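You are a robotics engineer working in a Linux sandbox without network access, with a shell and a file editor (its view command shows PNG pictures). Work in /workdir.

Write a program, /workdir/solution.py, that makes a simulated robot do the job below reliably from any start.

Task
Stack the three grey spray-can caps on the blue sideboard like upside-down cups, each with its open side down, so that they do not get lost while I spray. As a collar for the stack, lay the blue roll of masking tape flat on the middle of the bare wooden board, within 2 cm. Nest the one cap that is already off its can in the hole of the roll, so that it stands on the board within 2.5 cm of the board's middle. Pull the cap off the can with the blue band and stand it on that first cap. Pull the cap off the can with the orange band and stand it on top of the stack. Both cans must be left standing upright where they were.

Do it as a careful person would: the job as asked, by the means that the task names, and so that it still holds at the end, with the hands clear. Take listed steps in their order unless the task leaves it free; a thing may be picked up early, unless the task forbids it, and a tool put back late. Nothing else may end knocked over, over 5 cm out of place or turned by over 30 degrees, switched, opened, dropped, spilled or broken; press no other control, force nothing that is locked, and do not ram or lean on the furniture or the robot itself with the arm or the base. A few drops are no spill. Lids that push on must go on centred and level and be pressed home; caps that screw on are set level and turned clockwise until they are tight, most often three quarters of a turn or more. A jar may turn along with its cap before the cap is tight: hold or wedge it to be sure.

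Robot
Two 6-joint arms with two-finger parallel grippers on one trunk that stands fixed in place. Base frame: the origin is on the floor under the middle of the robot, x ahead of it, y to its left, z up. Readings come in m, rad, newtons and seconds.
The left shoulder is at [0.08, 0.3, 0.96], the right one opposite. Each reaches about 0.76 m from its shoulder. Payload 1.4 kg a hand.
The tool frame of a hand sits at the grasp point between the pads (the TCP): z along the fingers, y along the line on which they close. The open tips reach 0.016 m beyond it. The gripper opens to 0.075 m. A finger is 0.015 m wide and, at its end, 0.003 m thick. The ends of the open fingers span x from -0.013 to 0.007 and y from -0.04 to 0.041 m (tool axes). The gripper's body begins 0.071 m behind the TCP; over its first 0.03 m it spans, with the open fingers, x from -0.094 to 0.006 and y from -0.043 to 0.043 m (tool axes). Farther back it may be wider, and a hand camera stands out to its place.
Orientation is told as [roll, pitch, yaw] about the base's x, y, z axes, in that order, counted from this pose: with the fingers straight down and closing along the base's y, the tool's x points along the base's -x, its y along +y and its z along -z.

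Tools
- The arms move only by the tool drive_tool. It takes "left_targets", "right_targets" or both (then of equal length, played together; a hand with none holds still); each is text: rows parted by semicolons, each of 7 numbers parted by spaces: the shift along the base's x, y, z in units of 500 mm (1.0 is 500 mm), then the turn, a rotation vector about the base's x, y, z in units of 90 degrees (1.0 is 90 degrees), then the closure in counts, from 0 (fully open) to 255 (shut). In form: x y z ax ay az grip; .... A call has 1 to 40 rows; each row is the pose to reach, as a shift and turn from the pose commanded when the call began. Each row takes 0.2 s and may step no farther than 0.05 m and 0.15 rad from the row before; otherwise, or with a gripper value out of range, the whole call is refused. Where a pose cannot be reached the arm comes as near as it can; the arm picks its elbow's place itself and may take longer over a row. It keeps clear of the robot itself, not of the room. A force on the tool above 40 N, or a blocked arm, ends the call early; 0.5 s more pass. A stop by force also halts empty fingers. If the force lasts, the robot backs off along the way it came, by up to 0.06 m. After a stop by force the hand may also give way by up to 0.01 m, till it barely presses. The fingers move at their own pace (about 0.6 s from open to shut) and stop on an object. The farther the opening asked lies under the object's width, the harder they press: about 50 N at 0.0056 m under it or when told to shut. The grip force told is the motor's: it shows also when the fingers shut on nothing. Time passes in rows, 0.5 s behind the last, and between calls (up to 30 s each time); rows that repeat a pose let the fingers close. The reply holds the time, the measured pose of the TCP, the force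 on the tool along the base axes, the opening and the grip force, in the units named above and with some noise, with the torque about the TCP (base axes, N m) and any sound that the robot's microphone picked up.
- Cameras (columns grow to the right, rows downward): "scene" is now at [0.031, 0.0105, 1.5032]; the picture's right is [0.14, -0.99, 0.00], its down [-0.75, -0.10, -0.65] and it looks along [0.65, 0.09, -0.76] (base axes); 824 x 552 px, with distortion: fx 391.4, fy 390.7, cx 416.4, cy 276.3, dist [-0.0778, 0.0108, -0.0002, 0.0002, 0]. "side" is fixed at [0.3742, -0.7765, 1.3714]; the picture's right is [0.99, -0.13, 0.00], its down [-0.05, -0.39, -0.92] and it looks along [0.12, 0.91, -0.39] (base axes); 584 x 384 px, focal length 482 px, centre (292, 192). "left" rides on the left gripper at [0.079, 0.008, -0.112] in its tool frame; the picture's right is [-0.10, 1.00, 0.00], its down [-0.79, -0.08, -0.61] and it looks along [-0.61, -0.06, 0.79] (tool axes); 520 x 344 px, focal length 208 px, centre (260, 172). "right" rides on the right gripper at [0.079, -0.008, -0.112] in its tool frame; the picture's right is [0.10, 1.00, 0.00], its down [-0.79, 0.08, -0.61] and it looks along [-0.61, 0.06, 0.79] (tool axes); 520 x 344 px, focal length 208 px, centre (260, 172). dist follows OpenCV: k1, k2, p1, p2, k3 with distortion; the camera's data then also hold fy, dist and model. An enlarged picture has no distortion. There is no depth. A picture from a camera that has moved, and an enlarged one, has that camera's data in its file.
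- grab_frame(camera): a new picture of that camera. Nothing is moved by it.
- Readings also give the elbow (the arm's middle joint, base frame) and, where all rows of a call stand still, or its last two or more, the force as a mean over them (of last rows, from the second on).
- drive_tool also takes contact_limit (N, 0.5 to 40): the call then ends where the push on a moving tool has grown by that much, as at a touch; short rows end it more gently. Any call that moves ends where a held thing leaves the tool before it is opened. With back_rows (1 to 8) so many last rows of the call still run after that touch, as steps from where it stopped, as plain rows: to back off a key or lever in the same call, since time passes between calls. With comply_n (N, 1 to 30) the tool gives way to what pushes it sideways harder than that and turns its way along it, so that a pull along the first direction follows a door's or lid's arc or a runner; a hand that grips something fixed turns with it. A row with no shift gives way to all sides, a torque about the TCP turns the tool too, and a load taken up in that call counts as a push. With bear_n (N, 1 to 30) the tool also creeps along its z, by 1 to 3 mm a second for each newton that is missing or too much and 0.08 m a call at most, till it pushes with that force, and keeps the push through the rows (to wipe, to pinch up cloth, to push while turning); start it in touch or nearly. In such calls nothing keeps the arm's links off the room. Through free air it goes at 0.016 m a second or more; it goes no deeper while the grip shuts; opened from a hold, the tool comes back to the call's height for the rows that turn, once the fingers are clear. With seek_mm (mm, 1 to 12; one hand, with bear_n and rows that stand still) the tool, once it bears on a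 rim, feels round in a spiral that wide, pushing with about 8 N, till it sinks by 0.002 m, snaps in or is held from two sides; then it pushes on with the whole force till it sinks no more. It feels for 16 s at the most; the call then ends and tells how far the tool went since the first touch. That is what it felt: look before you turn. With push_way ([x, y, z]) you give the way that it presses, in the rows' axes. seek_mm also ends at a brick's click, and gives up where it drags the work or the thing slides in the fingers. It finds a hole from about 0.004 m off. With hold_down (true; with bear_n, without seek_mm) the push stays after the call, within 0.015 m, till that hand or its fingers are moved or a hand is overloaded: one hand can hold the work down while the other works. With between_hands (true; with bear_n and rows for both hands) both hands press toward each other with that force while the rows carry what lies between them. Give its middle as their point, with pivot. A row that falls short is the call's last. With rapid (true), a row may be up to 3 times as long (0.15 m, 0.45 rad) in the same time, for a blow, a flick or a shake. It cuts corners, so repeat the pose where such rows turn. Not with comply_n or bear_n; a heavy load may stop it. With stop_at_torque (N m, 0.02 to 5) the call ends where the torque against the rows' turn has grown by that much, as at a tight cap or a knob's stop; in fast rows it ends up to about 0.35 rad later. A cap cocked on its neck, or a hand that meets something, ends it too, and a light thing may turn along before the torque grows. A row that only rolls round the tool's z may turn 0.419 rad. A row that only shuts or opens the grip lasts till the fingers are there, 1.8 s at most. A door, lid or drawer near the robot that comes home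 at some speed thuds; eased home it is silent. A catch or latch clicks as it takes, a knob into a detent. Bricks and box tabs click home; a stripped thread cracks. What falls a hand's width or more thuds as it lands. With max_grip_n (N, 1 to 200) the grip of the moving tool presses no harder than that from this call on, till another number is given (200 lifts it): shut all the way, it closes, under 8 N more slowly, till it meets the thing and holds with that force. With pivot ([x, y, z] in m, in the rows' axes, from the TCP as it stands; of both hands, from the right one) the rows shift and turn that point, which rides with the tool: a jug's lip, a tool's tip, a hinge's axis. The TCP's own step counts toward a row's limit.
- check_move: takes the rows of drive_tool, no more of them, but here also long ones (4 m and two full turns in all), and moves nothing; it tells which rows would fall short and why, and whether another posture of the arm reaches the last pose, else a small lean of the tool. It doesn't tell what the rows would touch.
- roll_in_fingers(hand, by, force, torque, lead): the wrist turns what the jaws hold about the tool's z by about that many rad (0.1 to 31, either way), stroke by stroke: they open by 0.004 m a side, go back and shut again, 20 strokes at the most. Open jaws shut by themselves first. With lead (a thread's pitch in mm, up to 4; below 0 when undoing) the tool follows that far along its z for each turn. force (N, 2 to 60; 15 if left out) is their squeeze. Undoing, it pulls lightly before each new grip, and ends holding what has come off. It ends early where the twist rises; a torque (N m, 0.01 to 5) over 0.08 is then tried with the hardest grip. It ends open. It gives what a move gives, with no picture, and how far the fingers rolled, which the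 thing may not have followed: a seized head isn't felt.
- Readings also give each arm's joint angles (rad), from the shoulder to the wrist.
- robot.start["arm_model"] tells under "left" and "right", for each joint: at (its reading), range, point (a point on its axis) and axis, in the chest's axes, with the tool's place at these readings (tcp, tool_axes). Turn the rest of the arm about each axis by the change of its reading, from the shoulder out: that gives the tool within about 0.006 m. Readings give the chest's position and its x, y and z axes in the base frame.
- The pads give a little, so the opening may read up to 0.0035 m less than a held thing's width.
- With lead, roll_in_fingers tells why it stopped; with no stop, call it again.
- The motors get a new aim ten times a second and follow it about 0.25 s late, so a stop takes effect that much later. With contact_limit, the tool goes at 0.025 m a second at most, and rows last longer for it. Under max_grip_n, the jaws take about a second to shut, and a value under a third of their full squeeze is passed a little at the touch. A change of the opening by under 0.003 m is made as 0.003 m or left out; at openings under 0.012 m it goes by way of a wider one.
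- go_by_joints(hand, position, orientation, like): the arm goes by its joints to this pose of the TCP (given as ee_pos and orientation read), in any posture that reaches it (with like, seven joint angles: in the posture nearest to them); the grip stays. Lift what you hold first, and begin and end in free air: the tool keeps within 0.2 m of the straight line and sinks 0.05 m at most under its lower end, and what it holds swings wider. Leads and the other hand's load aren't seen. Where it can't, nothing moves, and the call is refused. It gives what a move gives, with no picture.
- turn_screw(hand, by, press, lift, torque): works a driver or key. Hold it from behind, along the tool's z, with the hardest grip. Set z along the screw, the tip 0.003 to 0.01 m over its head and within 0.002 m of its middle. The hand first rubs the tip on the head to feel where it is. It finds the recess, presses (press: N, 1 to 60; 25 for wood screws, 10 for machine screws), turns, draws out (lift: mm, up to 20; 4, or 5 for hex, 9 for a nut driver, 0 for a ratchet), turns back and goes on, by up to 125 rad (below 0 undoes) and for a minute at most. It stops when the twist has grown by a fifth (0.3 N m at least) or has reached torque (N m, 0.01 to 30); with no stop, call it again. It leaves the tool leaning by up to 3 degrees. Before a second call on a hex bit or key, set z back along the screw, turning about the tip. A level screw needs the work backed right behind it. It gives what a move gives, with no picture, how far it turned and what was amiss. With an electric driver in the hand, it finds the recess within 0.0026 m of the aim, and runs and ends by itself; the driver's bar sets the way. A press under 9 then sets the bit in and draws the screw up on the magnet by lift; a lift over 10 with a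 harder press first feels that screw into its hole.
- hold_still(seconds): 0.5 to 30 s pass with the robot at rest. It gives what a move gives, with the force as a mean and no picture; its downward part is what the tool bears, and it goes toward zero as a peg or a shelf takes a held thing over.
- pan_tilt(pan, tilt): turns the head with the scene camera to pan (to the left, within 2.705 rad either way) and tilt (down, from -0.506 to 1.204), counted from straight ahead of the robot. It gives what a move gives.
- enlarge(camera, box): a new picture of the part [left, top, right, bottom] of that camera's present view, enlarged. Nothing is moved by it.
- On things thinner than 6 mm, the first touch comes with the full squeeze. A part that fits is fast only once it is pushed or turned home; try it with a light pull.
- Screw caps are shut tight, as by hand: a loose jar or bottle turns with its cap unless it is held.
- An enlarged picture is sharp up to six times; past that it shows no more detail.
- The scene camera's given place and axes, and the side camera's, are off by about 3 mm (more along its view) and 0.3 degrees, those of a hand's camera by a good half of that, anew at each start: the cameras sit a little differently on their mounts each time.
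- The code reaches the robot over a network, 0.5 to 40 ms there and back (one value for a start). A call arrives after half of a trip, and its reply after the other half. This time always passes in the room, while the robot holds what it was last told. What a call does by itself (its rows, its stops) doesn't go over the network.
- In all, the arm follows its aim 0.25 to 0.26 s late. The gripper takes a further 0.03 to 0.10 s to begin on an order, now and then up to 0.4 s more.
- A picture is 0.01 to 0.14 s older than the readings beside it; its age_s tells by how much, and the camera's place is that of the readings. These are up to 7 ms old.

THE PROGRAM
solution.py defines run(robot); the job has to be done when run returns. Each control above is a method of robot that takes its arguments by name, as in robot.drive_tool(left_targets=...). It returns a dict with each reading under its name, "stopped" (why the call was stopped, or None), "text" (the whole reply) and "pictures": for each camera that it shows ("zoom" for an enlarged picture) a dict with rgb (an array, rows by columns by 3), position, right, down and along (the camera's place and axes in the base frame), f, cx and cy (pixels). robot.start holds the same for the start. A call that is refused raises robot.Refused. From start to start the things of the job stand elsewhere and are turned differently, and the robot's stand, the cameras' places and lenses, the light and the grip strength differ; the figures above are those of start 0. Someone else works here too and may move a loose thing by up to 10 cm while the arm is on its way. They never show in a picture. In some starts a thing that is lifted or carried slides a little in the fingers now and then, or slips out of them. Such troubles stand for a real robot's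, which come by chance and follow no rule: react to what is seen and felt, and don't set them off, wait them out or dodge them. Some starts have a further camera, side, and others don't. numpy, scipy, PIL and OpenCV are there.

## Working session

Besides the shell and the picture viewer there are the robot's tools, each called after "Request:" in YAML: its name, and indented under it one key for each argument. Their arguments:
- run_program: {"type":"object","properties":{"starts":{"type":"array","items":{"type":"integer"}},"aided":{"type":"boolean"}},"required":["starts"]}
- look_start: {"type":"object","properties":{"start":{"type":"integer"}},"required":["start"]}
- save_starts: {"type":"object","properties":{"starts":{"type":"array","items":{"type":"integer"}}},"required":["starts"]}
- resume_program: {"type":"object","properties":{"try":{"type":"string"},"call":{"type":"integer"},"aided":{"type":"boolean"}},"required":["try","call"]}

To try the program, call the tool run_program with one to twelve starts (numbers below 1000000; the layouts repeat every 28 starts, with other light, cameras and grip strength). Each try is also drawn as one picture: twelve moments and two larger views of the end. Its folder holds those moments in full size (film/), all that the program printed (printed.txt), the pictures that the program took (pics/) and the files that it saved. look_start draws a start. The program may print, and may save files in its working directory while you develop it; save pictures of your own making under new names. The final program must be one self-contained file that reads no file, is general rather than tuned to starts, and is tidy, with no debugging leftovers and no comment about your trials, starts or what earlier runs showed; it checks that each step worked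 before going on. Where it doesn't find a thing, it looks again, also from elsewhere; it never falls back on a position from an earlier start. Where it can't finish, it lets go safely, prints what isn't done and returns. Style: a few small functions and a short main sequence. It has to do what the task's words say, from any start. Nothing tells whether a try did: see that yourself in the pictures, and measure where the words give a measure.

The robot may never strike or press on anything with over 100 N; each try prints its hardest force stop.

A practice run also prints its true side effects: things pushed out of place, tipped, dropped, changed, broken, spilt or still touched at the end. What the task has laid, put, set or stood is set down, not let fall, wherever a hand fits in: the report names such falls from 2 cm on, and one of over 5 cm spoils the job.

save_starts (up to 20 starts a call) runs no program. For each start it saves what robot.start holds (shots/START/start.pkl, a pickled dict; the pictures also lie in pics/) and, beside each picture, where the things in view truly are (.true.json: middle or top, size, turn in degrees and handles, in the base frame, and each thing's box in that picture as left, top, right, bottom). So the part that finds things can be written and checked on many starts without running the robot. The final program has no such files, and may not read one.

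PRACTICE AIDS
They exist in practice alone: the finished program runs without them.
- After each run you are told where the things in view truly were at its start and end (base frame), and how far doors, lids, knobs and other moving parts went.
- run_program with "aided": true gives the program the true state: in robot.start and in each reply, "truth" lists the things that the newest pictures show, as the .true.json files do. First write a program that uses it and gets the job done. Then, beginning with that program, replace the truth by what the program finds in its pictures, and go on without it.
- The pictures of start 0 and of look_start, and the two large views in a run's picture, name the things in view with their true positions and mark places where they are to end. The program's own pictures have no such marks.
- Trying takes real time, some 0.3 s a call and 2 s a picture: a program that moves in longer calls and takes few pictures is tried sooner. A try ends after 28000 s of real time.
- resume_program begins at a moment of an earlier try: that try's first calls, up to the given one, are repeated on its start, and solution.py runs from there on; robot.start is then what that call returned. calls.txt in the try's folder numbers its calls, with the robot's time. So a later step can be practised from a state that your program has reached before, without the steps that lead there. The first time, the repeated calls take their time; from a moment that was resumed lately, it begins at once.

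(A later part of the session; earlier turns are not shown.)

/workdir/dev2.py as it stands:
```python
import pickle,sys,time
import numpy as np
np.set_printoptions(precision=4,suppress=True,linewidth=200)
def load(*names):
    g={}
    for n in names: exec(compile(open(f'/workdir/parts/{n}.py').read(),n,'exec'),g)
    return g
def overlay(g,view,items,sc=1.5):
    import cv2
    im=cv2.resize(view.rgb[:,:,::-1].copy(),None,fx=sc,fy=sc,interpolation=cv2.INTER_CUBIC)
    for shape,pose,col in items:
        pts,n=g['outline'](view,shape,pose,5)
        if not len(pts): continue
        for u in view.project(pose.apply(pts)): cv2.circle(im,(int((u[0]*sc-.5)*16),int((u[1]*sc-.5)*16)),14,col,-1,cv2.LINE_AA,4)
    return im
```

```bash
cd /workdir && cat parts/e_plan.py
```

```text
# ---------------------------------------------------------------- planning

def level_pose(numbers):
    """Tool poses from rows of x, y, z, yaw and tilt."""
    return Pose(numbers[..., :3], tool_axes(numbers[..., 3], numbers[..., 4]))


def level_numbers(pose):
    ahead = np.cross(pose.R[:, 1], UP)
    return np.r_[pose.p, np.arctan2(ahead[1], ahead[0]), np.arctan2(pose.R[:, 2] @ ahead, -pose.R[2, 2])]


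def heading(arm, place):
    return np.arctan2(*(place - shoulder_axis(arm.side))[1::-1])


def backed(pose, back, up):
    """The tool pose, drawn back level along its fingers and lifted."""
    return pose + (up * UP - back * np.cross(pose.R[..., 1], UP))


def crowding(gap):
    """The cost of passing something this closely."""
    return 30 * np.maximum(0.03 - gap, 0) + 200 * np.maximum(0.012 - gap, 0) + 1000 * np.maximum(-gap, 0)


def straining(slack):
    return 15 * np.maximum(0.04 - slack, 0) + 100 * np.maximum(0.02 - slack, 0) + 2000 * np.maximum(0.009 - slack, 0)


def pose_cost(arm, tool, posts, other=None, own=None):
    """How bad tool poses are for reach and room; own are posts that only the fingers may touch."""
    centres, radii, slack = arm.balls(tool)
    body, body_radii = centres[..., :-2 * len(FINGER), :], radii[:-2 * len(FINGER)]
    gaps = [gap_to_posts(centres, radii, posts), (body[..., 2] - body_radii).min(-1) - TABLE + 0.01]
    if other is not None:
        gaps.append(gap_to_balls(centres, radii, *other))
    if own is not None:
        gaps.append(gap_to_posts(body, body_radii, own) + 0.012)
    return sum(map(crowding, gaps)) + straining(slack)


class Site:
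    """A place at which a hand takes or leaves a thing, with the cost of each tilt and its best yaw."""

    def __init__(self, arm, grip, foot, posts, own=None, other=None, facing=None, leeway=60, stages=None):
        self.arm, self.grip, self.foot = arm, grip, foot
        turns = np.radians(np.arange(-leeway, leeway + 1, 5))
        yaws = turns + (heading(arm, foot) if facing is None else facing)
        tool = grip.pose(foot, yaws, grip.tilts[:, None])
        cost = np.maximum.reduce([pose_cost(arm, backed(tool, *stage), posts, other, own)
                                  for stage in [(0, 0), *(stages or grip.stages)]]) + 0.4 * abs(turns)
        self.costs, self.yaws = cost.min(1), yaws[cost.argmin(1)]

    def pose(self, choice):
        return self.grip.pose(self.foot, self.yaws[choice], self.grip.tilts[choice])


def agree_on(*sites):
    """The cost and the tool poses of the one tilt that suits all sites best."""
    grip = sites[0].grip
    costs = sum(site.costs for site in sites) + 0.5 * abs(grip.tilts - grip.best_tilt)
    return costs.min(), [site.pose(costs.argmin()) for site in sites]


class Grip:
    """How a thing is held: the TCP's height over its foot and its offset from its axis, and the way in."""

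    def __init__(self, height, tilts, best_tilt, stages, aside=0.0, width=OPEN, force=20, holds=(0.05, 0.07), back=0.0):
        self.height, self.aside, self.back, self.stages = height, aside, back, stages
        self.tilts, self.best_tilt = np.radians(np.arange(tilts[0], tilts[1] + 1, 2)), np.radians(best_tilt)
        self.width, self.force, self.holds = width, force, holds

    def pose(self, foot, yaw, tilt):
        R = tool_axes(yaw, tilt)
        return backed(Pose(foot + self.aside * R[..., 1], R), self.back, self.height)


def passage_cost(arm, numbers):
    """How bad it is to pass through poses, for the arm and for what it holds."""
    tool, posts = level_pose(numbers), arm.world.posts()
    cost = pose_cost(arm, tool, posts, arm.other.balls(arm.other.pose)[:2]) + crowding(tool.p[..., 2] - TABLE - 0.02)
    if arm.held:
        load = (tool * arm.held_at).apply(ring(arm.held.radius - 0.01, 0.01, 8))
        cost += crowding(gap_to_posts(load, 0.012, posts)) + crowding(load[..., 2].min(-1) - TABLE - 0.005)
    return cost


def improve_stops(arm, stops, random):
    """Shifts the stops between the ends of a way at random, as long as that makes it better."""
    spread = np.array([0.08, 0.08, 0.08, 0.25, 0 if arm.held else 0.15])
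    for scale in (1, 1, 0.6, 0.4, 0.25, 0.15):
        ways = np.repeat(stops[None], 60, 0)
        ways[1:, 1:-1] += scale * spread * random.normal(size=(59, 2, 5)) * (random.random((59, 2, 5)) < 0.6)
        legs = np.diff(ways, axis=1)
        cost = passage_cost(arm, ways[:, :-1, None] + np.c_[0.125:1:8j] * legs[:, :, None])
        stops = ways[(norm(legs * [1, 1, 1, 0.15, 0.15]) * (1 + 10 * cost.mean(2))).sum(1).argmin()]
    return stops


def route(arm, goal, random=np.random.default_rng(0)):
    """Tool poses that lead to the goal round all things and the other arm."""
    start, end = level_numbers(arm.pose), level_numbers(goal)
    for height, share in [(0, 0.25), (0.15, 0.1), (0.06, 0.25), (0.25, 0), (0, 0.33)]:
        stops = start + np.c_[[0, share, 1 - share, 1]] * (end - start)
        stops[1:3, 2] = np.maximum(stops[1:3, 2], min(start[2], end[2]) + height)
        stops = improve_stops(arm, stops, random)
        numbers = np.vstack([np.linspace(a, b, int(norm((b - a) * [1, 1, 1, 0.25, 0.25]) / 0.024) + 1, endpoint=False)
                             for a, b in zip(stops, stops[1:])] + [end])
        cost = passage_cost(arm, numbers)
        if cost.max() < max(cost[0], cost[-1]) + 1.2:
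            return list(level_pose(numbers[1:-1])) + [goal]
    raise Trouble(f"there is no clear way for the {arm.name} arm")


def travel(arm, goal, step=0.03):
    """Takes the hand elsewhere, where its camera's last sight no longer holds."""
    arm.correction = Pose()
    arm.follow(route(arm, goal), step)
```

```bash
cd /workdir && cat parts/f_job.py
```

```text
# ---------------------------------------------------------------- handling things

TAPE_GRIPS = [Grip(0.023, (30, 70), 45, [(0.015, 0.055), (0, 0.026)], way * 0.047, 0.042, 30, (0.012, 0.03))
              for way in (1, -1)]
LOOSE_GRIP = Grip(0.045, (46, 70), 56, [(0.06, 0.04), (0.03, 0.012)], force=15, back=0.003)
PULL_GRIP = Grip(0.036, (44, 60), 54, [(0.07, 0.015), (0.035, 0.003)], force=200, back=0.003)
CAN_GRIP = Grip(0.11, (82, 88), 86, [(0.075, 0.02), (0.04, 0.005)], force=200)
HOVER = Grip(0.13, (40, 60), 50, [], back=0.06)


def park_pose(arm):
    place = np.array([0.3, 0.42 * arm.side, 1.08])
    return Pose(place, tool_axes(heading(arm, place), 1.05))


def unfold(arms):
    """Lifts both hands from between the things and takes them out of the head camera's way."""
    drive({arm: arm.rows_to([Pose([*arm.pose.p[:2], 1.07], tool_axes(0, 0.6)), park_pose(arm)], 0.025) for arm in arms})
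    for arm in arms:
        arm.calibrate()


def park(arm):
    if norm(arm.pose.p - park_pose(arm).p) > 0.05:
        travel(arm, park_pose(arm))


def take_bearings(arm):
    """Learns the offsets of the joints from looks at the roll and the board in several postures."""
    world = arm.world
    arm.forget()
    for shape, thing, lean in [(TAPE, world.tape, 0), (TAPE, world.tape, -0.8), (TAPE, world.tape, 0.6),
                               (BOARD, world.board, 0)]:
        facing = heading(arm, thing.p) + lean * arm.side
        cost, (tool,) = agree_on(Site(arm, HOVER, thing.p, world.posts(), facing=facing, leeway=20 if lean else 40))
        if cost < 0.6 or not arm.offsets.any():
            travel(arm, tool)
            arm.learn(shape, thing)
    park(arm)


def approach(arm, tool, shape, thing):
    """Goes to a pose short of a thing and sees from there where it truly is."""
    travel(arm, tool)
    if arm.held:
        arm.check_hold()
    arm.sight(shape, thing, 0.025)


def shut_on(arm, shape, thing, grip, tool):
    """Steers the fingers round a thing by the hand's camera and shuts them."""
    arm.width = grip.width
    approach(arm, backed(tool, *grip.stages[0]), shape, thing)
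    arm.way = grip
    for stage in [*grip.stages[1:], (0, 0)]:
        for _ in range(3):
            arm.settle(backed(tool, *stage), 0.0015)
            if arm.sight(shape, thing) < 0.002:
                break
    arm.grip(0, grip.force)
    if not grip.holds[0] < arm.opening < grip.holds[1]:
        raise Trouble("the fingers did not shut on the thing")


def take(arm, shape, thing, grip, tool):
    shut_on(arm, shape, thing, grip, tool)
    arm.held, arm.held_at = shape, arm.pose.inverse() * thing
    arm.check_hold()


def lift(arm, height):
    arm.settle(arm.pose + height * UP, 0.004)
    arm.check_hold()


def tool_for(arm, foot, tool):
    """The pose near the given one in which the held thing stands upright with its foot at a place."""
    R = swing(tool.R @ arm.held_at.R[:, 2], UP) @ tool.R
    return Pose(foot - R @ arm.held_at.p, R)


def let_go(arm):
    """Opens the fingers and draws them back the way they came."""
    grip, arm.held, arm.way = arm.way, None, None
    arm.grip(grip.width)
    raised = arm.reading + 0.008 * UP
    drive({arm: arm.rows_to([raised, backed(raised, *grip.stages[0])], 0.008)})


def set_down(arm, foot, tool):
    arm.settle(tool_for(arm, foot + 0.012 * UP, tool), 0.0025)
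    arm.touch_down(tool_for(arm, foot, tool))


def free_spots(world, posts, radius):
    """Places on the open middle of the sideboard, where both hands can work."""
    spots = lattice(ALONG_TOP, [0.04, 0.2], [0.04, 0.04]) + [max(world.front, 0.4) + 0.04, 0, TABLE]
    gaps = gap_to_posts(spots[:, None], radius, posts)
    return spots[gaps >= min(0.03, gaps.max())]


def put_aside(arm):
    """Stands the held cap or roll on a free spot from which either hand can take it."""
    world, grip, tilt = arm.world, arm.way, level_numbers(tool_for(arm, UP, arm.pose))[4]
    posts, choice = world.posts(), abs(grip.tilts - tilt).argmin()
    site = min((Site(arm, grip, spot, posts) for spot in free_spots(world, posts, arm.held.radius)),
               key=lambda site: site.costs[choice] + sum(Site(one, LOOSE_GRIP, site.foot, posts).costs.min()
                                                         for one in (arm, arm.other)) + abs(site.foot[1]))
    travel(arm, tool_for(arm, site.foot + 0.035 * UP, site.pose(choice)), 0.02)
    arm.check_hold()
    set_down(arm, site.foot, site.pose(choice))
    if arm.held is CAP:
        world.loose.append(Pose(site.foot))
    let_go(arm)


# ---------------------------------------------------------------- the roll and the stack

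def lay_tape(arms, world):
    tape, goal = world.tape, world.board.p + BOARD_H * UP
    posts = world.posts(without=[tape])
    plans = [(*agree_on(Site(arm, grip, tape.p, posts), Site(arm, grip, goal, posts[posts[:, 3] > goal[2]])), arm, grip)
             for arm in arms for grip in TAPE_GRIPS]
    _, (pick, put), arm, grip = min(plans, key=lambda plan: plan[0])
    take(arm, TAPE, tape, grip, pick)
    world.tape = None
    lift(arm, 0.035)
    approach(arm, backed(tool_for(arm, goal, put), 0.03, 0.04), BOARD, world.board)
    arm.settle(tool_for(arm, goal + 0.02 * UP, put), 0.003)
    arm.check_hold()
    arm.sight(BOARD, world.board)
    set_down(arm, goal, put)
    world.tape = Pose(goal)
    let_go(arm)


def stack_site(arm, grip):
    world = arm.world
    foot = world.stack[-1].p + CAP_H * UP if world.stack else world.tape.p
    return Site(arm, grip, foot, world.posts(without=world.stack + world.loose + [world.tape]))


def stack_cap(arm, put):
    """Stands the held cap in the roll or on the top cap."""
    world = arm.world
    base, under = (CAP, world.stack[-1]) if world.stack else (TAPE, world.tape)
    rim = under.p + base.height * UP
    foot = rim if world.stack else under.p
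    approach(arm, backed(tool_for(arm, rim, put), 0.06, 0.035), base, under)
    for gap, tolerance in [(0.022, 0.006), (0.012 if world.stack else 0.007, 0.002)]:
        for _ in range(5):
            arm.settle(tool_for(arm, rim + gap * UP, put), 0.6 * tolerance)
            arm.check_hold()
            arm.sight(base, under)
            if norm(arm.miss(tool_for(arm, rim + gap * UP, put))[0]) < tolerance:
                break
    arm.touch_down(tool_for(arm, foot, put))
    world.stack.append(Pose(foot))
    let_go(arm)


def stack_loose_cap(arms, world):
    cap, grip = world.loose[0], LOOSE_GRIP
    posts = world.posts(without=[cap])
    plans = [(*agree_on(Site(arm, grip, cap.p, posts), stack_site(arm, grip)), arm) for arm in arms]
    _, (pick, put), arm = min(plans, key=lambda plan: plan[0])
    take(arm, CAP, cap, grip, pick)
    world.loose.remove(cap)
    lift(arm, 0.035)
    stack_cap(arm, put)


# ---------------------------------------------------------------- the cans

def standing_can(foot):
    return np.array([[*foot[:2], CAP_R, foot[2] + CAN.height]])


def plan_pull(holder, puller, can):
    """A work spot, the holder's poses at the can's place and there, and the puller's on the cap and on the stack."""
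    posts = holder.world.posts(without=[can])
    home = Site(holder, CAN_GRIP, can.p, posts, standing_can(can.p))
    stack = stack_site(puller, PULL_GRIP)
    direct = stack.costs.min() < 1 + min(stack_site(arm, LOOSE_GRIP).costs.min() for arm in (holder, puller))
    plans = []
    for spot, yaw in product(free_spots(holder.world, posts, CAP_R), -holder.side * np.radians([65, 80, 95])):
        work = Site(holder, CAN_GRIP, spot, posts, standing_can(spot), facing=yaw, leeway=0, stages=[(0, 0.03)])
        cost, (pick, hold) = agree_on(home, work)
        cap = Site(puller, PULL_GRIP, spot + CAN_RIM * UP, posts, other=holder.balls(hold)[:2],
                   facing=yaw + holder.side * np.pi, leeway=35, stages=[*PULL_GRIP.stages, (0, 0.07)])
        more, (pull, put) = agree_on(cap, stack if direct else cap)
        plans.append((cost + more + 2 * norm(spot - can.p), spot, pick, hold, pull, put if direct else None))
    return min(plans, key=lambda plan: plan[0])[1:]


def carry_can(arm, name, foot, tool):
    """Carries the held can low over the top and stands it at a place, still in the fingers."""
    del arm.world.cans[name]
    try:
        lift(arm, 0.022)
        arm.follow(route(arm, tool_for(arm, foot + 0.028 * UP, tool)), 0.015)
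        arm.check_hold()
        set_down(arm, foot, tool)
    finally:
        arm.world.cans[name] = Pose(flat((arm.pose * arm.held_at).p) + TABLE * UP)


def pull_apart(holder, puller):
    """Draws the cap up ever harder while the other hand keeps the can down, both held level."""
    starts, rest = {arm: arm.pose for arm in (holder, puller)}, holder.command
    for _ in range(40):
        moves = {}
        for arm, way in ((holder, -0.003), (puller, 0.005)):
            miss, twist = arm.miss(starts[arm])
            by = 0.5 * flat(miss) + (way + min(miss[2], 0) * (arm is holder)) * UP
            moves[arm] = [Pose(arm.command.p + by, turn(0.5 * twist) @ arm.command.R)]
        drive(moves)
        if holder.miss(starts[holder])[0][2] - puller.miss(starts[puller])[0][2] > 0.012:
            break
    else:
        raise Trouble("the cap does not come off")
    clear = starts[puller] + max(0.06, puller.pose.p[2] - starts[puller].p[2]) * UP
    drive({holder: holder.rows_to([rest], 0.012), puller: puller.rows_to([puller.read_as(clear)], 0.012)})


def return_can(arm, name):
    home, pick = arm.world.errands[name][:2]
    carry_can(arm, name, home.p, pick)
    del arm.world.errands[name]
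    let_go(arm)
    park(arm)


def uncap(arms, world, name):
    can = world.cans[name]
    holder, puller = arms if name == "blue" else arms[::-1]
    spot, pick, hold, pull, put = plan_pull(holder, puller, can)
    take(holder, CAN, can, CAN_GRIP, pick)
    world.errands[name] = [can, pick]
    carry_can(holder, name, spot, hold)
    can = world.cans[name]
    shut_on(puller, CAN_TOP, can, PULL_GRIP, pull + (can.p - spot))
    puller.held, puller.held_at = CAP, puller.pose.inverse() * (can + CAN_RIM * UP)
    pull_apart(holder, puller)
    world.capped[name], holder.held = False, BARE_CAN
    puller.check_hold()
    aside = can.p + [0, 0.13 * puller.side, 0.26]
    travel(puller, Pose(aside, tool_axes(heading(puller, aside), level_numbers(pull)[4])))
    return_can(holder, name)
    if put is None:
        put_aside(puller)
    else:
        stack_cap(puller, put)


# ---------------------------------------------------------------- the job

def next_step(arms, world):
    """The first part of the job that is not done, and what does it."""
    if norm(flat(world.tape.p - world.board.p)) > 0.013 and not world.stack:
        return "the roll does not lie on the middle of the board", lambda: lay_tape(arms, world)
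    if world.loose:
        return "a loose cap is not stacked", lambda: stack_loose_cap(arms, world)
    for name in ("blue", "orange"):
        if world.capped[name]:
            return f"the can with the {name} band still has its cap", lambda: uncap(arms, world, name)
    return None, None


def free_hands(arms, world):
    """Puts down whatever the hands still hold and takes them clear."""
    for arm in arms:
        lost = arm.held and arm.opening < arm.way.holds[0]
        on_can = arm.held is CAP and arm.other.held is CAN
        if arm.way and (lost or on_can or not arm.held):
            let_go(arm)
    for arm, name in zip(arms, ("blue", "orange")):
        if arm.held in CANS:
            if not arm.other.held:
                park(arm.other)
            return_can(arm, name)
    for arm in arms:
        if arm.held:
            put_aside(arm)
        park(arm)


def run(robot):
    world = World(robot)
    arms = left, right = Arm(robot, world, "left"), Arm(robot, world, "right")
    left.other, right.other = right, left
    unfold(arms)
    world.survey()
    for arm in arms:
        take_bearings(arm)
    for _ in range(9):
        try:
            free_hands(arms, world)
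            world.survey()
            wanting, step = next_step(arms, world)
            if step is None:
                return print("The caps are stacked.")
            step()
        except Trouble as trouble:
            print("TROUBLE", trouble)
            world.gaze += 1
```

```bash
cd /workdir && cat harness.py stub_main.py ed.py; cat mont.py; ls; ls runs | tail -20
```

```text
"""dev only: builds the module from parts and logs what it does"""
import glob,pickle,time,numpy as np,cv2,os
from dev2 import overlay
np.set_printoptions(precision=4,suppress=True,linewidth=200)
def build(robot,verbose=True):
    g={}
    for f in sorted(glob.glob('/workdir/parts/*.py')): exec(compile(open(f).read(),f,'exec'),g)
    os.makedirs('fits',exist_ok=True)
    class R:
        Refused=robot.Refused;start=robot.start;n=0;truth=None;seen=None;known=[];t=0;last=None
        def __getattr__(s,name):
            def call(**k):
                r=getattr(robot,name)(**k);R.n+=1;R.t=r.get('time',R.t);R.last=r
                if r.get('truth'):
                    R.truth=r['truth'];T=things(R)
                    if T!=R.seen:
                        new=[t for t in T if t not in R.known];R.known+=new;R.seen=T
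                        if new:say('    T',*new)
                if r.get('stopped'):say('STOP',r['stopped'])
                for l in r['text'].split('\n'):
                    if 'out of reach' in l or 'short' in l: say('SHORT',l[:150])
                    if 'sound' in l or 'heard' in l: say('SOUND',l)
                return r
            return call
    log=open('log.txt','w')
    def say(*a):
        print('#%d %.0fs'%(R.n,R.t),*a,flush=True,file=log)
        if a[0] in('STOP','TROUBLE') or a[0][0] in 'TN' and a[0]!='TRUTH' or a[0]=='SOUND' and 'pop' not in a[1]:print('#%d'%R.n,*[str(x)[:110] for x in a])
    names={id(v):k for k,v in g.items() if isinstance(v,g['Shape'])}
    fit0=g['fit'];cnt=[0]
    def fit(view,shape,guess,doubt,*a):
        pose,q=fit0(view,shape,guess,doubt,*a);cnt[0]+=1
        tilt=np.degrees(np.arccos(min(1,pose.R[:,2]@guess.R[:,2])))
        say('  fit',names.get(id(shape),'held'),'scene' if view.camera.p[2]>1.3 else 'hand',pose.p.round(4),'d',((pose.p-guess.p)*1e3).round(1),'tilt %.1f q %.2f'%(tilt,q))
        cv2.imwrite('fits/%03d_%03d.jpg'%(R.n,cnt[0]),overlay(g,view,[(shape,guess,(0,0,255)),(shape,pose,(0,255,0))],1.0 if view.size[0]>600 else 1.5))
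        return pose,q
    g['fit']=fit
    def wrap(name):
        f=g[name]
        def w(*a,**k):
            say('>',name,*[getattr(x,'name',x) for x in a if isinstance(x,(str,g['Arm']))]);return f(*a,**k)
        g[name]=w
    for n in('shut_on','take_bearings','lay_tape','stack_cap','stack_loose_cap','park','let_go','uncap','pull','set_down','stand_up','recover','carry_can','plan_pull','pull_apart','put_aside','return_can'):
        if n in g: wrap(n)
    A=g['Arm'];s0=A.settle;g0=A.grip
    def settle(self,pose,*a,**k):
        n=R.n;s0(self,pose,*a,**k)
        say('  settle',self.name[0],pose.p.round(3),'yt',np.degrees(g['level_numbers'](pose)[3:]).round(0),'calls',R.n-n,'miss',((self.pose.p-pose.p)*1e3).round(1),'lead',((self.command.p-self.reading.p)*1e3).round(0),'slack %d'%(self.balls(pose)[2]*1e3))
    def grip(self,*a,**k):
        g0(self,*a,**k);say('  grip',self.name[0],a,'->',self.opening,R.last[self.name+'_grasp_force'])
    t0=A.touch_down
    def touch_down(self,pose,*a,**k):
        n=R.n;t0(self,pose,*a,**k)
        say('  down',self.name[0],'calls',R.n-n,'miss',((self.pose.p-pose.p)*1e3).round(1),'lead',((self.command.p-self.reading.p)*1e3).round(0),'F',R.last[self.name+'_ft_force'])
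    A.touch_down=touch_down
    si0=A.sight
    def sight(self,*a,**k):
        r=si0(self,*a,**k)
        if len(a)>2: say('  corr',self.name[0],(self.correction.p*1e3).round(),np.degrees(g['rotvec'](self.correction.R)).round(1))
        return r
    A.sight=sight
    l0=A.learn
    def learn(self,*a):
        l0(self,*a);say('  offsets',self.name[0],np.degrees(self.offsets).round(1))
    A.learn=learn
    r0=g['route']
    def route(arm,goal,*a):
        t=time.process_time();P=r0(arm,goal,*a);c=g['passage_cost'](arm,np.array([g['level_numbers'](p) for p in [arm.pose]+P]))
        say('  route',arm.name[0],goal.p.round(3),np.degrees(g['level_numbers'](goal)[3:]).round(),'n',len(P),'cost %.1f %.1f %.1f'%(c[0],c.max(),c[-1]),'cpu %.1f'%(time.process_time()-t));return P
    g['route']=route;g['print']=say
    d0=g['drive'];g['LOG']=[0]
    def drive(moves,**k):
        try: d0(moves,**k)
        finally:
          if g['LOG'][0] or len(moves)>1:
            for a in moves: say('    d',a.name[0],a.pose.p.round(4),'yt',np.degrees(g['level_numbers'](a.pose)[3:]).round(1),'lead',((a.command.p-a.reading.p)*1e3).round(0),np.degrees(g['rotvec'](a.command.R@a.reading.R.T)).round(1),'F',R.last.get(a.name+'_ft_force'),a.opening)
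    g['drive']=drive
    A.settle=settle;A.grip=grip;g['say']=say;g['RR']=R
    W=g['World'];v0=W.survey
    def survey(self):
        v0(self);say('SURVEY board',self.board.p[:2],'tape',self.tape.p,'stack',[c.p for c in self.stack],'loose',[c.p for c in self.loose],{k:(c.p[:2],bool(self.capped[k])) for k,c in self.cans.items()})
        v=self.view;im=v.rgb[:,:,::-1].copy();im[self.unexplained>0]//=2
        for x,y,r,top in self.clutter:
            a,b=v.project(np.array([[x,y,.8],[x,y,top]])).astype(int);cv2.line(im,tuple(a),tuple(b),(0,255,255),1);cv2.circle(im,tuple(a),2,(0,0,255),-1)
        cv2.imwrite('fits/%03d_survey.jpg'%R.n,im)
        if R.truth: say('TRUTH',things(R))
    W.survey=survey
    return g,R()
def things(R):
    t=R.truth;t=t['things'] if isinstance(t,dict) else t
    return [(x['name'][:6],x['centre'],x['tilt']) for x in t if x['name'] in('masking tape','bare sample board','lid','spray can')]
import sys; sys.path.insert(0,'/workdir')
import harness
def run(robot):
    g,robot=harness.build(robot)
    g['run'](robot)
A,B,C,D,E,F=['/workdir/parts/'+n+'.py' for n in 'a_geo b_vision c_survey d_arm e_plan f_job'.split()];H='/workdir/harness.py'
def sub(p,a,b,n=1):
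    s=open(p).read();assert s.count(a)>=1,(p,a);open(p,'w').write(s.replace(a,b) if n==0 else s.replace(a,b,n))
def between(p,a,b,new):
    s=open(p).read();i=s.index(a);j=s.index(b,i) if b else len(s);open(p,'w').write(s[:i]+new+s[j:])
import sys,cv2,numpy as np
# usage: mont.py out cols width files...
out,cols,w=sys.argv[1],int(sys.argv[2]),int(sys.argv[3]);fs=sys.argv[4:]
h=int(w*2/3);ims=[]
for f in fs:
    im=cv2.imread(f);s=min(w/im.shape[1],h/im.shape[0]);im=cv2.resize(im,None,fx=s,fy=s,interpolation=cv2.INTER_AREA if s<1 else cv2.INTER_CUBIC)
    c=np.zeros((h,w,3),np.uint8);c[:min(h,im.shape[0]),:min(w,im.shape[1])]=im[:h,:w]
    p=f.split('/');cv2.putText(c,(p[-3][-9:]+' ' if len(p)>2 else '')+p[-1][:-4],(5,16),0,0.5,(0,255,255),1);ims.append(c)
while len(ims)%cols: ims.append(ims[0]*0)
cv2.imwrite(out,np.vstack([np.hstack(ims[i:i+cols]) for i in range(0,len(ims),cols)]))
__pycache__
camerr.pkl
dev.py
dev2.py
ed.py
geo0.py
harness.py
kin.py
lib_truth.py
mont.py
parts
parts_v1
pics
runs
shots
solution.py
start0
stub_cal.py
stub_look.py
stub_main.py
t1.py
t10.py
t11.py
t12.py
t12b.py
t13.py
t14.py
t15.py
t16.py
t17.py
t2.py
t3.py
t4.py
t5.py
t6.py
t7.py
t8.py
t9.py
vis0.py
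016_start0
017_start0
017_start1
017_start2
018_start0
018_start1
018_start2
019_start0
020_start0
020_start1
020_start10
020_start2
021_start2
022_start0
022_start1
022_start2
022_start3
023_start0
023_start1
023_start3
```

```bash
cd /workdir && sed -n '/#2[5-8][0-9] /p' runs/023_start0/log.txt | cut -c1-220 | head -60; echo ------; cut -c1-220 runs/023_start3/log.txt | tail -40; ls runs/023_start0/fits | sed -n '/^27/p'; ls runs/023_start3/fits
```

```text
#250 328s     T ('spray ', [0.568, 0.256, 0.895], 0)
#251 329s     T ('spray ', [0.569, 0.254, 0.899], 1)
#251 329s   settle l [0.565 0.25  0.918] yt [-6. 85.] calls 2 miss [ 1.   1.2 -1.9] lead [14. -3. 42.] slack 41
#252 330s     T ('spray ', [0.569, 0.253, 0.899], 1)
#253 331s     T ('spray ', [0.57, 0.252, 0.898], 1)
#254 331s     T ('spray ', [0.57, 0.252, 0.896], 2)
#255 332s     T ('spray ', [0.57, 0.251, 0.895], 2)
#256 333s     T ('spray ', [0.569, 0.251, 0.892], 1)
#257 334s     T ('spray ', [0.569, 0.251, 0.89], 1)
#258 334s     T ('spray ', [0.569, 0.251, 0.89], 2)
#260 336s     T ('spray ', [0.57, 0.251, 0.89], 2)
#261 336s     T ('spray ', [0.57, 0.251, 0.891], 2)
#270 343s   down l calls 19 miss [ 1.6  0.1 -0. ] lead [ 2.  0. -2.] F [-3.8, 0.7, 2.7]
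#270 343s > let_go left
#271 344s     T ('spray ', [0.574, 0.251, 0.889], 0)
#271 344s   grip l (0.075,) -> 0.0749 0.0
#272 347s     T ('lid', [0.417, -0.088, 1.056], 1)
#272 347s > park left
#272 347s   route l [0.3  0.42 1.08] [27. 60.] n 18 cost 0.3 0.3 0.0 cpu 1.7
#273 353s     T ('lid', [0.417, -0.088, 1.055], 1)
#273 353s > stack_cap right
#273 353s   route r [ 0.592 -0.079  0.938] [12. 56.] n 11 cost 0.0 0.0 0.0 cpu 2.0
#274 357s     T ('lid', [0.589, -0.078, 0.93], 1)
#275 357s   fit held hand [ 0.5924 -0.0766  0.9019] d [ 0.7 -0.   0.1] tilt 0.5 q 0.94
#276 357s   fit CAP hand [ 0.6557 -0.0652  0.818 ] d [0. 0. 0.] tilt 0.0 q 0.00
#276 357s TROUBLE the right hand does not see the thing where it was
#276 357s > park left
#276 357s > put_aside right
#276 357s   route r [ 0.407 -0.004  0.869] [41. 55.] n 12 cost 0.0 0.0 0.0 cpu 2.4
#277 377s     T ('lid', [0.411, -0.004, 0.856], 0)
#278 377s   fit held hand [ 0.4121 -0.0032  0.8282] d [-0.4  0.  -0.2] tilt 0.1 q 0.94
#278 377s > set_down right
#279 378s     T ('lid', [0.411, 0.001, 0.853], 2)
#280 379s     T ('lid', [0.408, 0.0, 0.84], 1)
#280 379s   settle r [ 0.408 -0.004  0.846] yt [41. 55.] calls 2 miss [-1.4  1.6 -0.4] lead [-1. -1. -5.] slack 80
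#281 379s     T ('lid', [0.408, 0.0, 0.837], 1)
#282 380s     T ('lid', [0.408, 0.0, 0.834], 1)
#283 381s     T ('lid', [0.408, 0.0, 0.83], 1)
#284 382s     T ('lid', [0.408, -0.001, 0.828], 1)
#285 382s     T ('lid', [0.409, 0.0, 0.827], 1)
#286 383s     T ('lid', [0.411, 0.002, 0.827], 2)
#287 384s     T ('lid', [0.412, 0.003, 0.827], 3)
#288 384s   down r calls 8 miss [ 2.8  2.8 -1.4] lead [-4. -4. -6.] F [-0.6, 0.3, 0.8]
#288 384s > let_go right
#289 385s     T ('lid', [0.411, 0.002, 0.826], 0)
#289 385s   grip r (0.075,) -> 0.0745 0.3
------
#1 4s     T ('maskin', [0.446, 0.001, 0.812], 0) ('bare s', [0.645, 0.033, 0.809], 0) ('lid', [0.46, -0.126, 0.826], 0) ('spray ', [0.449, 0.131, 0.889], 0) ('lid', [0.449, 0.131, 0.973], 0) ('spray ', [0.511, -0.205, 0.
#1 4s     d l [0.2991 0.4167 1.0795] yt [26.7 60.1] lead [1. 3. 1.] [ 0.1 -0.  -0.1] F [1.9, -1.3, 4.1] 0.075
#1 4s     d r [ 0.2989 -0.4194  1.0815] yt [-26.5  59.8] lead [ 1. -1. -1.] [ 0.  -0.4 -0. ] F [2.0, -0.2, 3.3] 0.075
#2 4s   fit FINGERS hand [ 0.0015 -0.0006 -0.0026] d [ 1.5 -0.6 -2.6] tilt 0.0 q 1.00
#3 4s   fit FINGERS hand [-0.0021  0.0018  0.0031] d [-2.1  1.8  3.1] tilt 0.0 q 1.00
#6 6s   fit BOARD scene [0.6403 0.0299 0.7946] d [10.3 -0.1 -5.4] tilt 0.0 q 0.83
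#7 6s   fit TAPE scene [ 0.4382 -0.0003  0.7983] d [ 3.2  4.7 -1.7] tilt 0.0 q 0.99
#8 6s   fit CAP scene [ 0.4387 -0.0055  0.9022] d [ 1.5 -5.2 -0.2] tilt 0.0 q 0.16
#8 6s   fit CAP scene [0.4191 0.0026 0.8511] d [-18.1   2.9  -0.1] tilt 0.0 q 0.25
#8 6s   fit CAP scene [ 0.4295 -0.0048  0.8001] d [-7.7 -4.5  0.1] tilt 0.0 q 0.48
#9 6s   fit CAN_BODY scene [ 0.5032 -0.2083  0.7986] d [ 3.2 -3.3 -1.4] tilt 0.0 q 0.86
#9 6s   fit CAP scene [ 0.5007 -0.2077  0.9453] d [-1.4  0.1 -2.1] tilt 0.0 q 0.95
#10 6s   fit CAN_BODY scene [0.4527 0.1322 0.8002] d [12.7  7.2  0.2] tilt 0.0 q 0.80
#10 6s   fit CAP scene [0.443  0.1285 0.947 ] d [-9.9 -3.7 -0.4] tilt 0.0 q 0.99
#11 6s   fit CAP scene [ 0.4528 -0.1282  0.8   ] d [-17.2   1.8  -0. ] tilt 0.0 q 0.41
#12 6s   fit CAP scene [ 0.5928 -0.5539  0.8   ] d [12.8 -3.9  0. ] tilt 0.0 q 0.25
#13 6s   fit CAP scene [ 0.8163 -0.1264  0.8001] d [11.3  8.6  0.1] tilt 0.0 q 0.11
#14 6s   fit CAP scene [ 0.8117 -0.3695  0.8001] d [11.7 -4.5  0.1] tilt 0.0 q 0.09
275_089.jpg
276_090.jpg
278_091.jpg
002_001.jpg
003_002.jpg
006_003.jpg
007_004.jpg
008_005.jpg
008_006.jpg
008_007.jpg
009_008.jpg
009_009.jpg
010_010.jpg
010_011.jpg
011_012.jpg
012_013.jpg
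013_014.jpg
014_015.jpg
```

```bash
cd /workdir && python3 mont.py /tmp/m.png 2 700 runs/023_start0/fits/276_090.jpg runs/023_start0/fits/275_089.jpg runs/023_start3/fits/011_012.jpg runs/023_start3/fits/009_008.jpg; cat dev2.py; grep -n SURVEY runs/023_start0/log.txt | cut -c1-400
```

```text
import pickle,sys,time
import numpy as np
np.set_printoptions(precision=4,suppress=True,linewidth=200)
def load(*names):
    g={}
    for n in names: exec(compile(open(f'/workdir/parts/{n}.py').read(),n,'exec'),g)
    return g
def overlay(g,view,items,sc=1.5):
    import cv2
    im=cv2.resize(view.rgb[:,:,::-1].copy(),None,fx=sc,fy=sc,interpolation=cv2.INTER_CUBIC)
    for shape,pose,col in items:
        pts,n=g['outline'](view,shape,pose,5)
        if not len(pts): continue
        for u in view.project(pose.apply(pts)): cv2.circle(im,(int((u[0]*sc-.5)*16),int((u[1]*sc-.5)*16)),14,col,-1,cv2.LINE_AA,4)
    return im
16:#11 6s SURVEY board [ 0.6498 -0.0648] tape [0.4108 0.2397 0.8   ] stack [] loose [array([ 0.4414, -0.0301,  0.8   ])] {'orange': (array([ 0.5511, -0.2198]), True), 'blue': (array([0.5657, 0.2495]), True)}
60:#37 78s SURVEY board [ 0.6499 -0.0648] tape [0.4108 0.2397 0.8   ] stack [] loose [array([ 0.4415, -0.0301,  0.8   ])] {'orange': (array([ 0.5511, -0.2198]), True), 'blue': (array([0.5657, 0.2495]), True)}
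115:#93 144s SURVEY board [ 0.65   -0.0649] tape [ 0.6533 -0.0651  0.818 ] stack [] loose [array([ 0.4414, -0.0301,  0.8   ])] {'orange': (array([ 0.5511, -0.2198]), True), 'blue': (array([0.5657, 0.2495]), True)}
186:#170 217s SURVEY board [ 0.65   -0.0649] tape [ 0.6533 -0.0652  0.818 ] stack [array([ 0.6557, -0.0652,  0.818 ])] loose [] {'orange': (array([ 0.5511, -0.2198]), True), 'blue': (array([0.5657, 0.2495]), True)}
346:#299 397s SURVEY board [ 0.6514 -0.064 ] tape [ 0.6548 -0.0644  0.818 ] stack [array([ 0.6572, -0.0644,  0.818 ])] loose [array([0.4137, 0.0025, 0.8   ])] {'orange': (array([ 0.5524, -0.2193]), True), 'blue': (array([0.5892, 0.2564]), False)}
407:#354 476s SURVEY board [ 0.6483 -0.0653] tape [ 0.6515 -0.0656  0.818 ] stack [array([ 0.6537, -0.0657,  0.818 ])] loose [array([0.4128, 0.0001, 0.8   ])] {'orange': (array([ 0.5495, -0.2199]), True), 'blue': (array([0.5866, 0.2553]), False)}
464:#405 552s SURVEY board [ 0.6499 -0.0648] tape [ 0.6532 -0.0651  0.818 ] stack [array([ 0.6556, -0.0651,  0.818 ])] loose [array([0.4124, 0.0014, 0.8   ])] {'orange': (array([ 0.5511, -0.2198]), True), 'blue': (array([0.5879, 0.2557]), False)}
521:#456 624s SURVEY board [ 0.6514 -0.0642] tape [ 0.6548 -0.0645  0.818 ] stack [array([ 0.6572, -0.0645,  0.818 ])] loose [array([0.4136, 0.0016, 0.8   ])] {'orange': (array([ 0.5523, -0.2193]), True), 'blue': (array([0.5891, 0.2563]), False)}
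588:#522 705s SURVEY board [ 0.6484 -0.0653] tape [ 0.6516 -0.0656  0.818 ] stack [array([ 0.6539, -0.0657,  0.818 ])] loose [array([0.4124, 0.0017, 0.8   ])] {'orange': (array([ 0.5496, -0.2199]), True), 'blue': (array([0.5867, 0.2553]), False)}
649:#592 791s SURVEY board [ 0.6499 -0.0648] tape [ 0.6533 -0.0651  0.818 ] stack [array([ 0.6556, -0.0652,  0.818 ])] loose [array([0.4131, 0.0018, 0.8   ])] {'orange': (array([ 0.5511, -0.2198]), True), 'blue': (array([0.5878, 0.2557]), False)}
```

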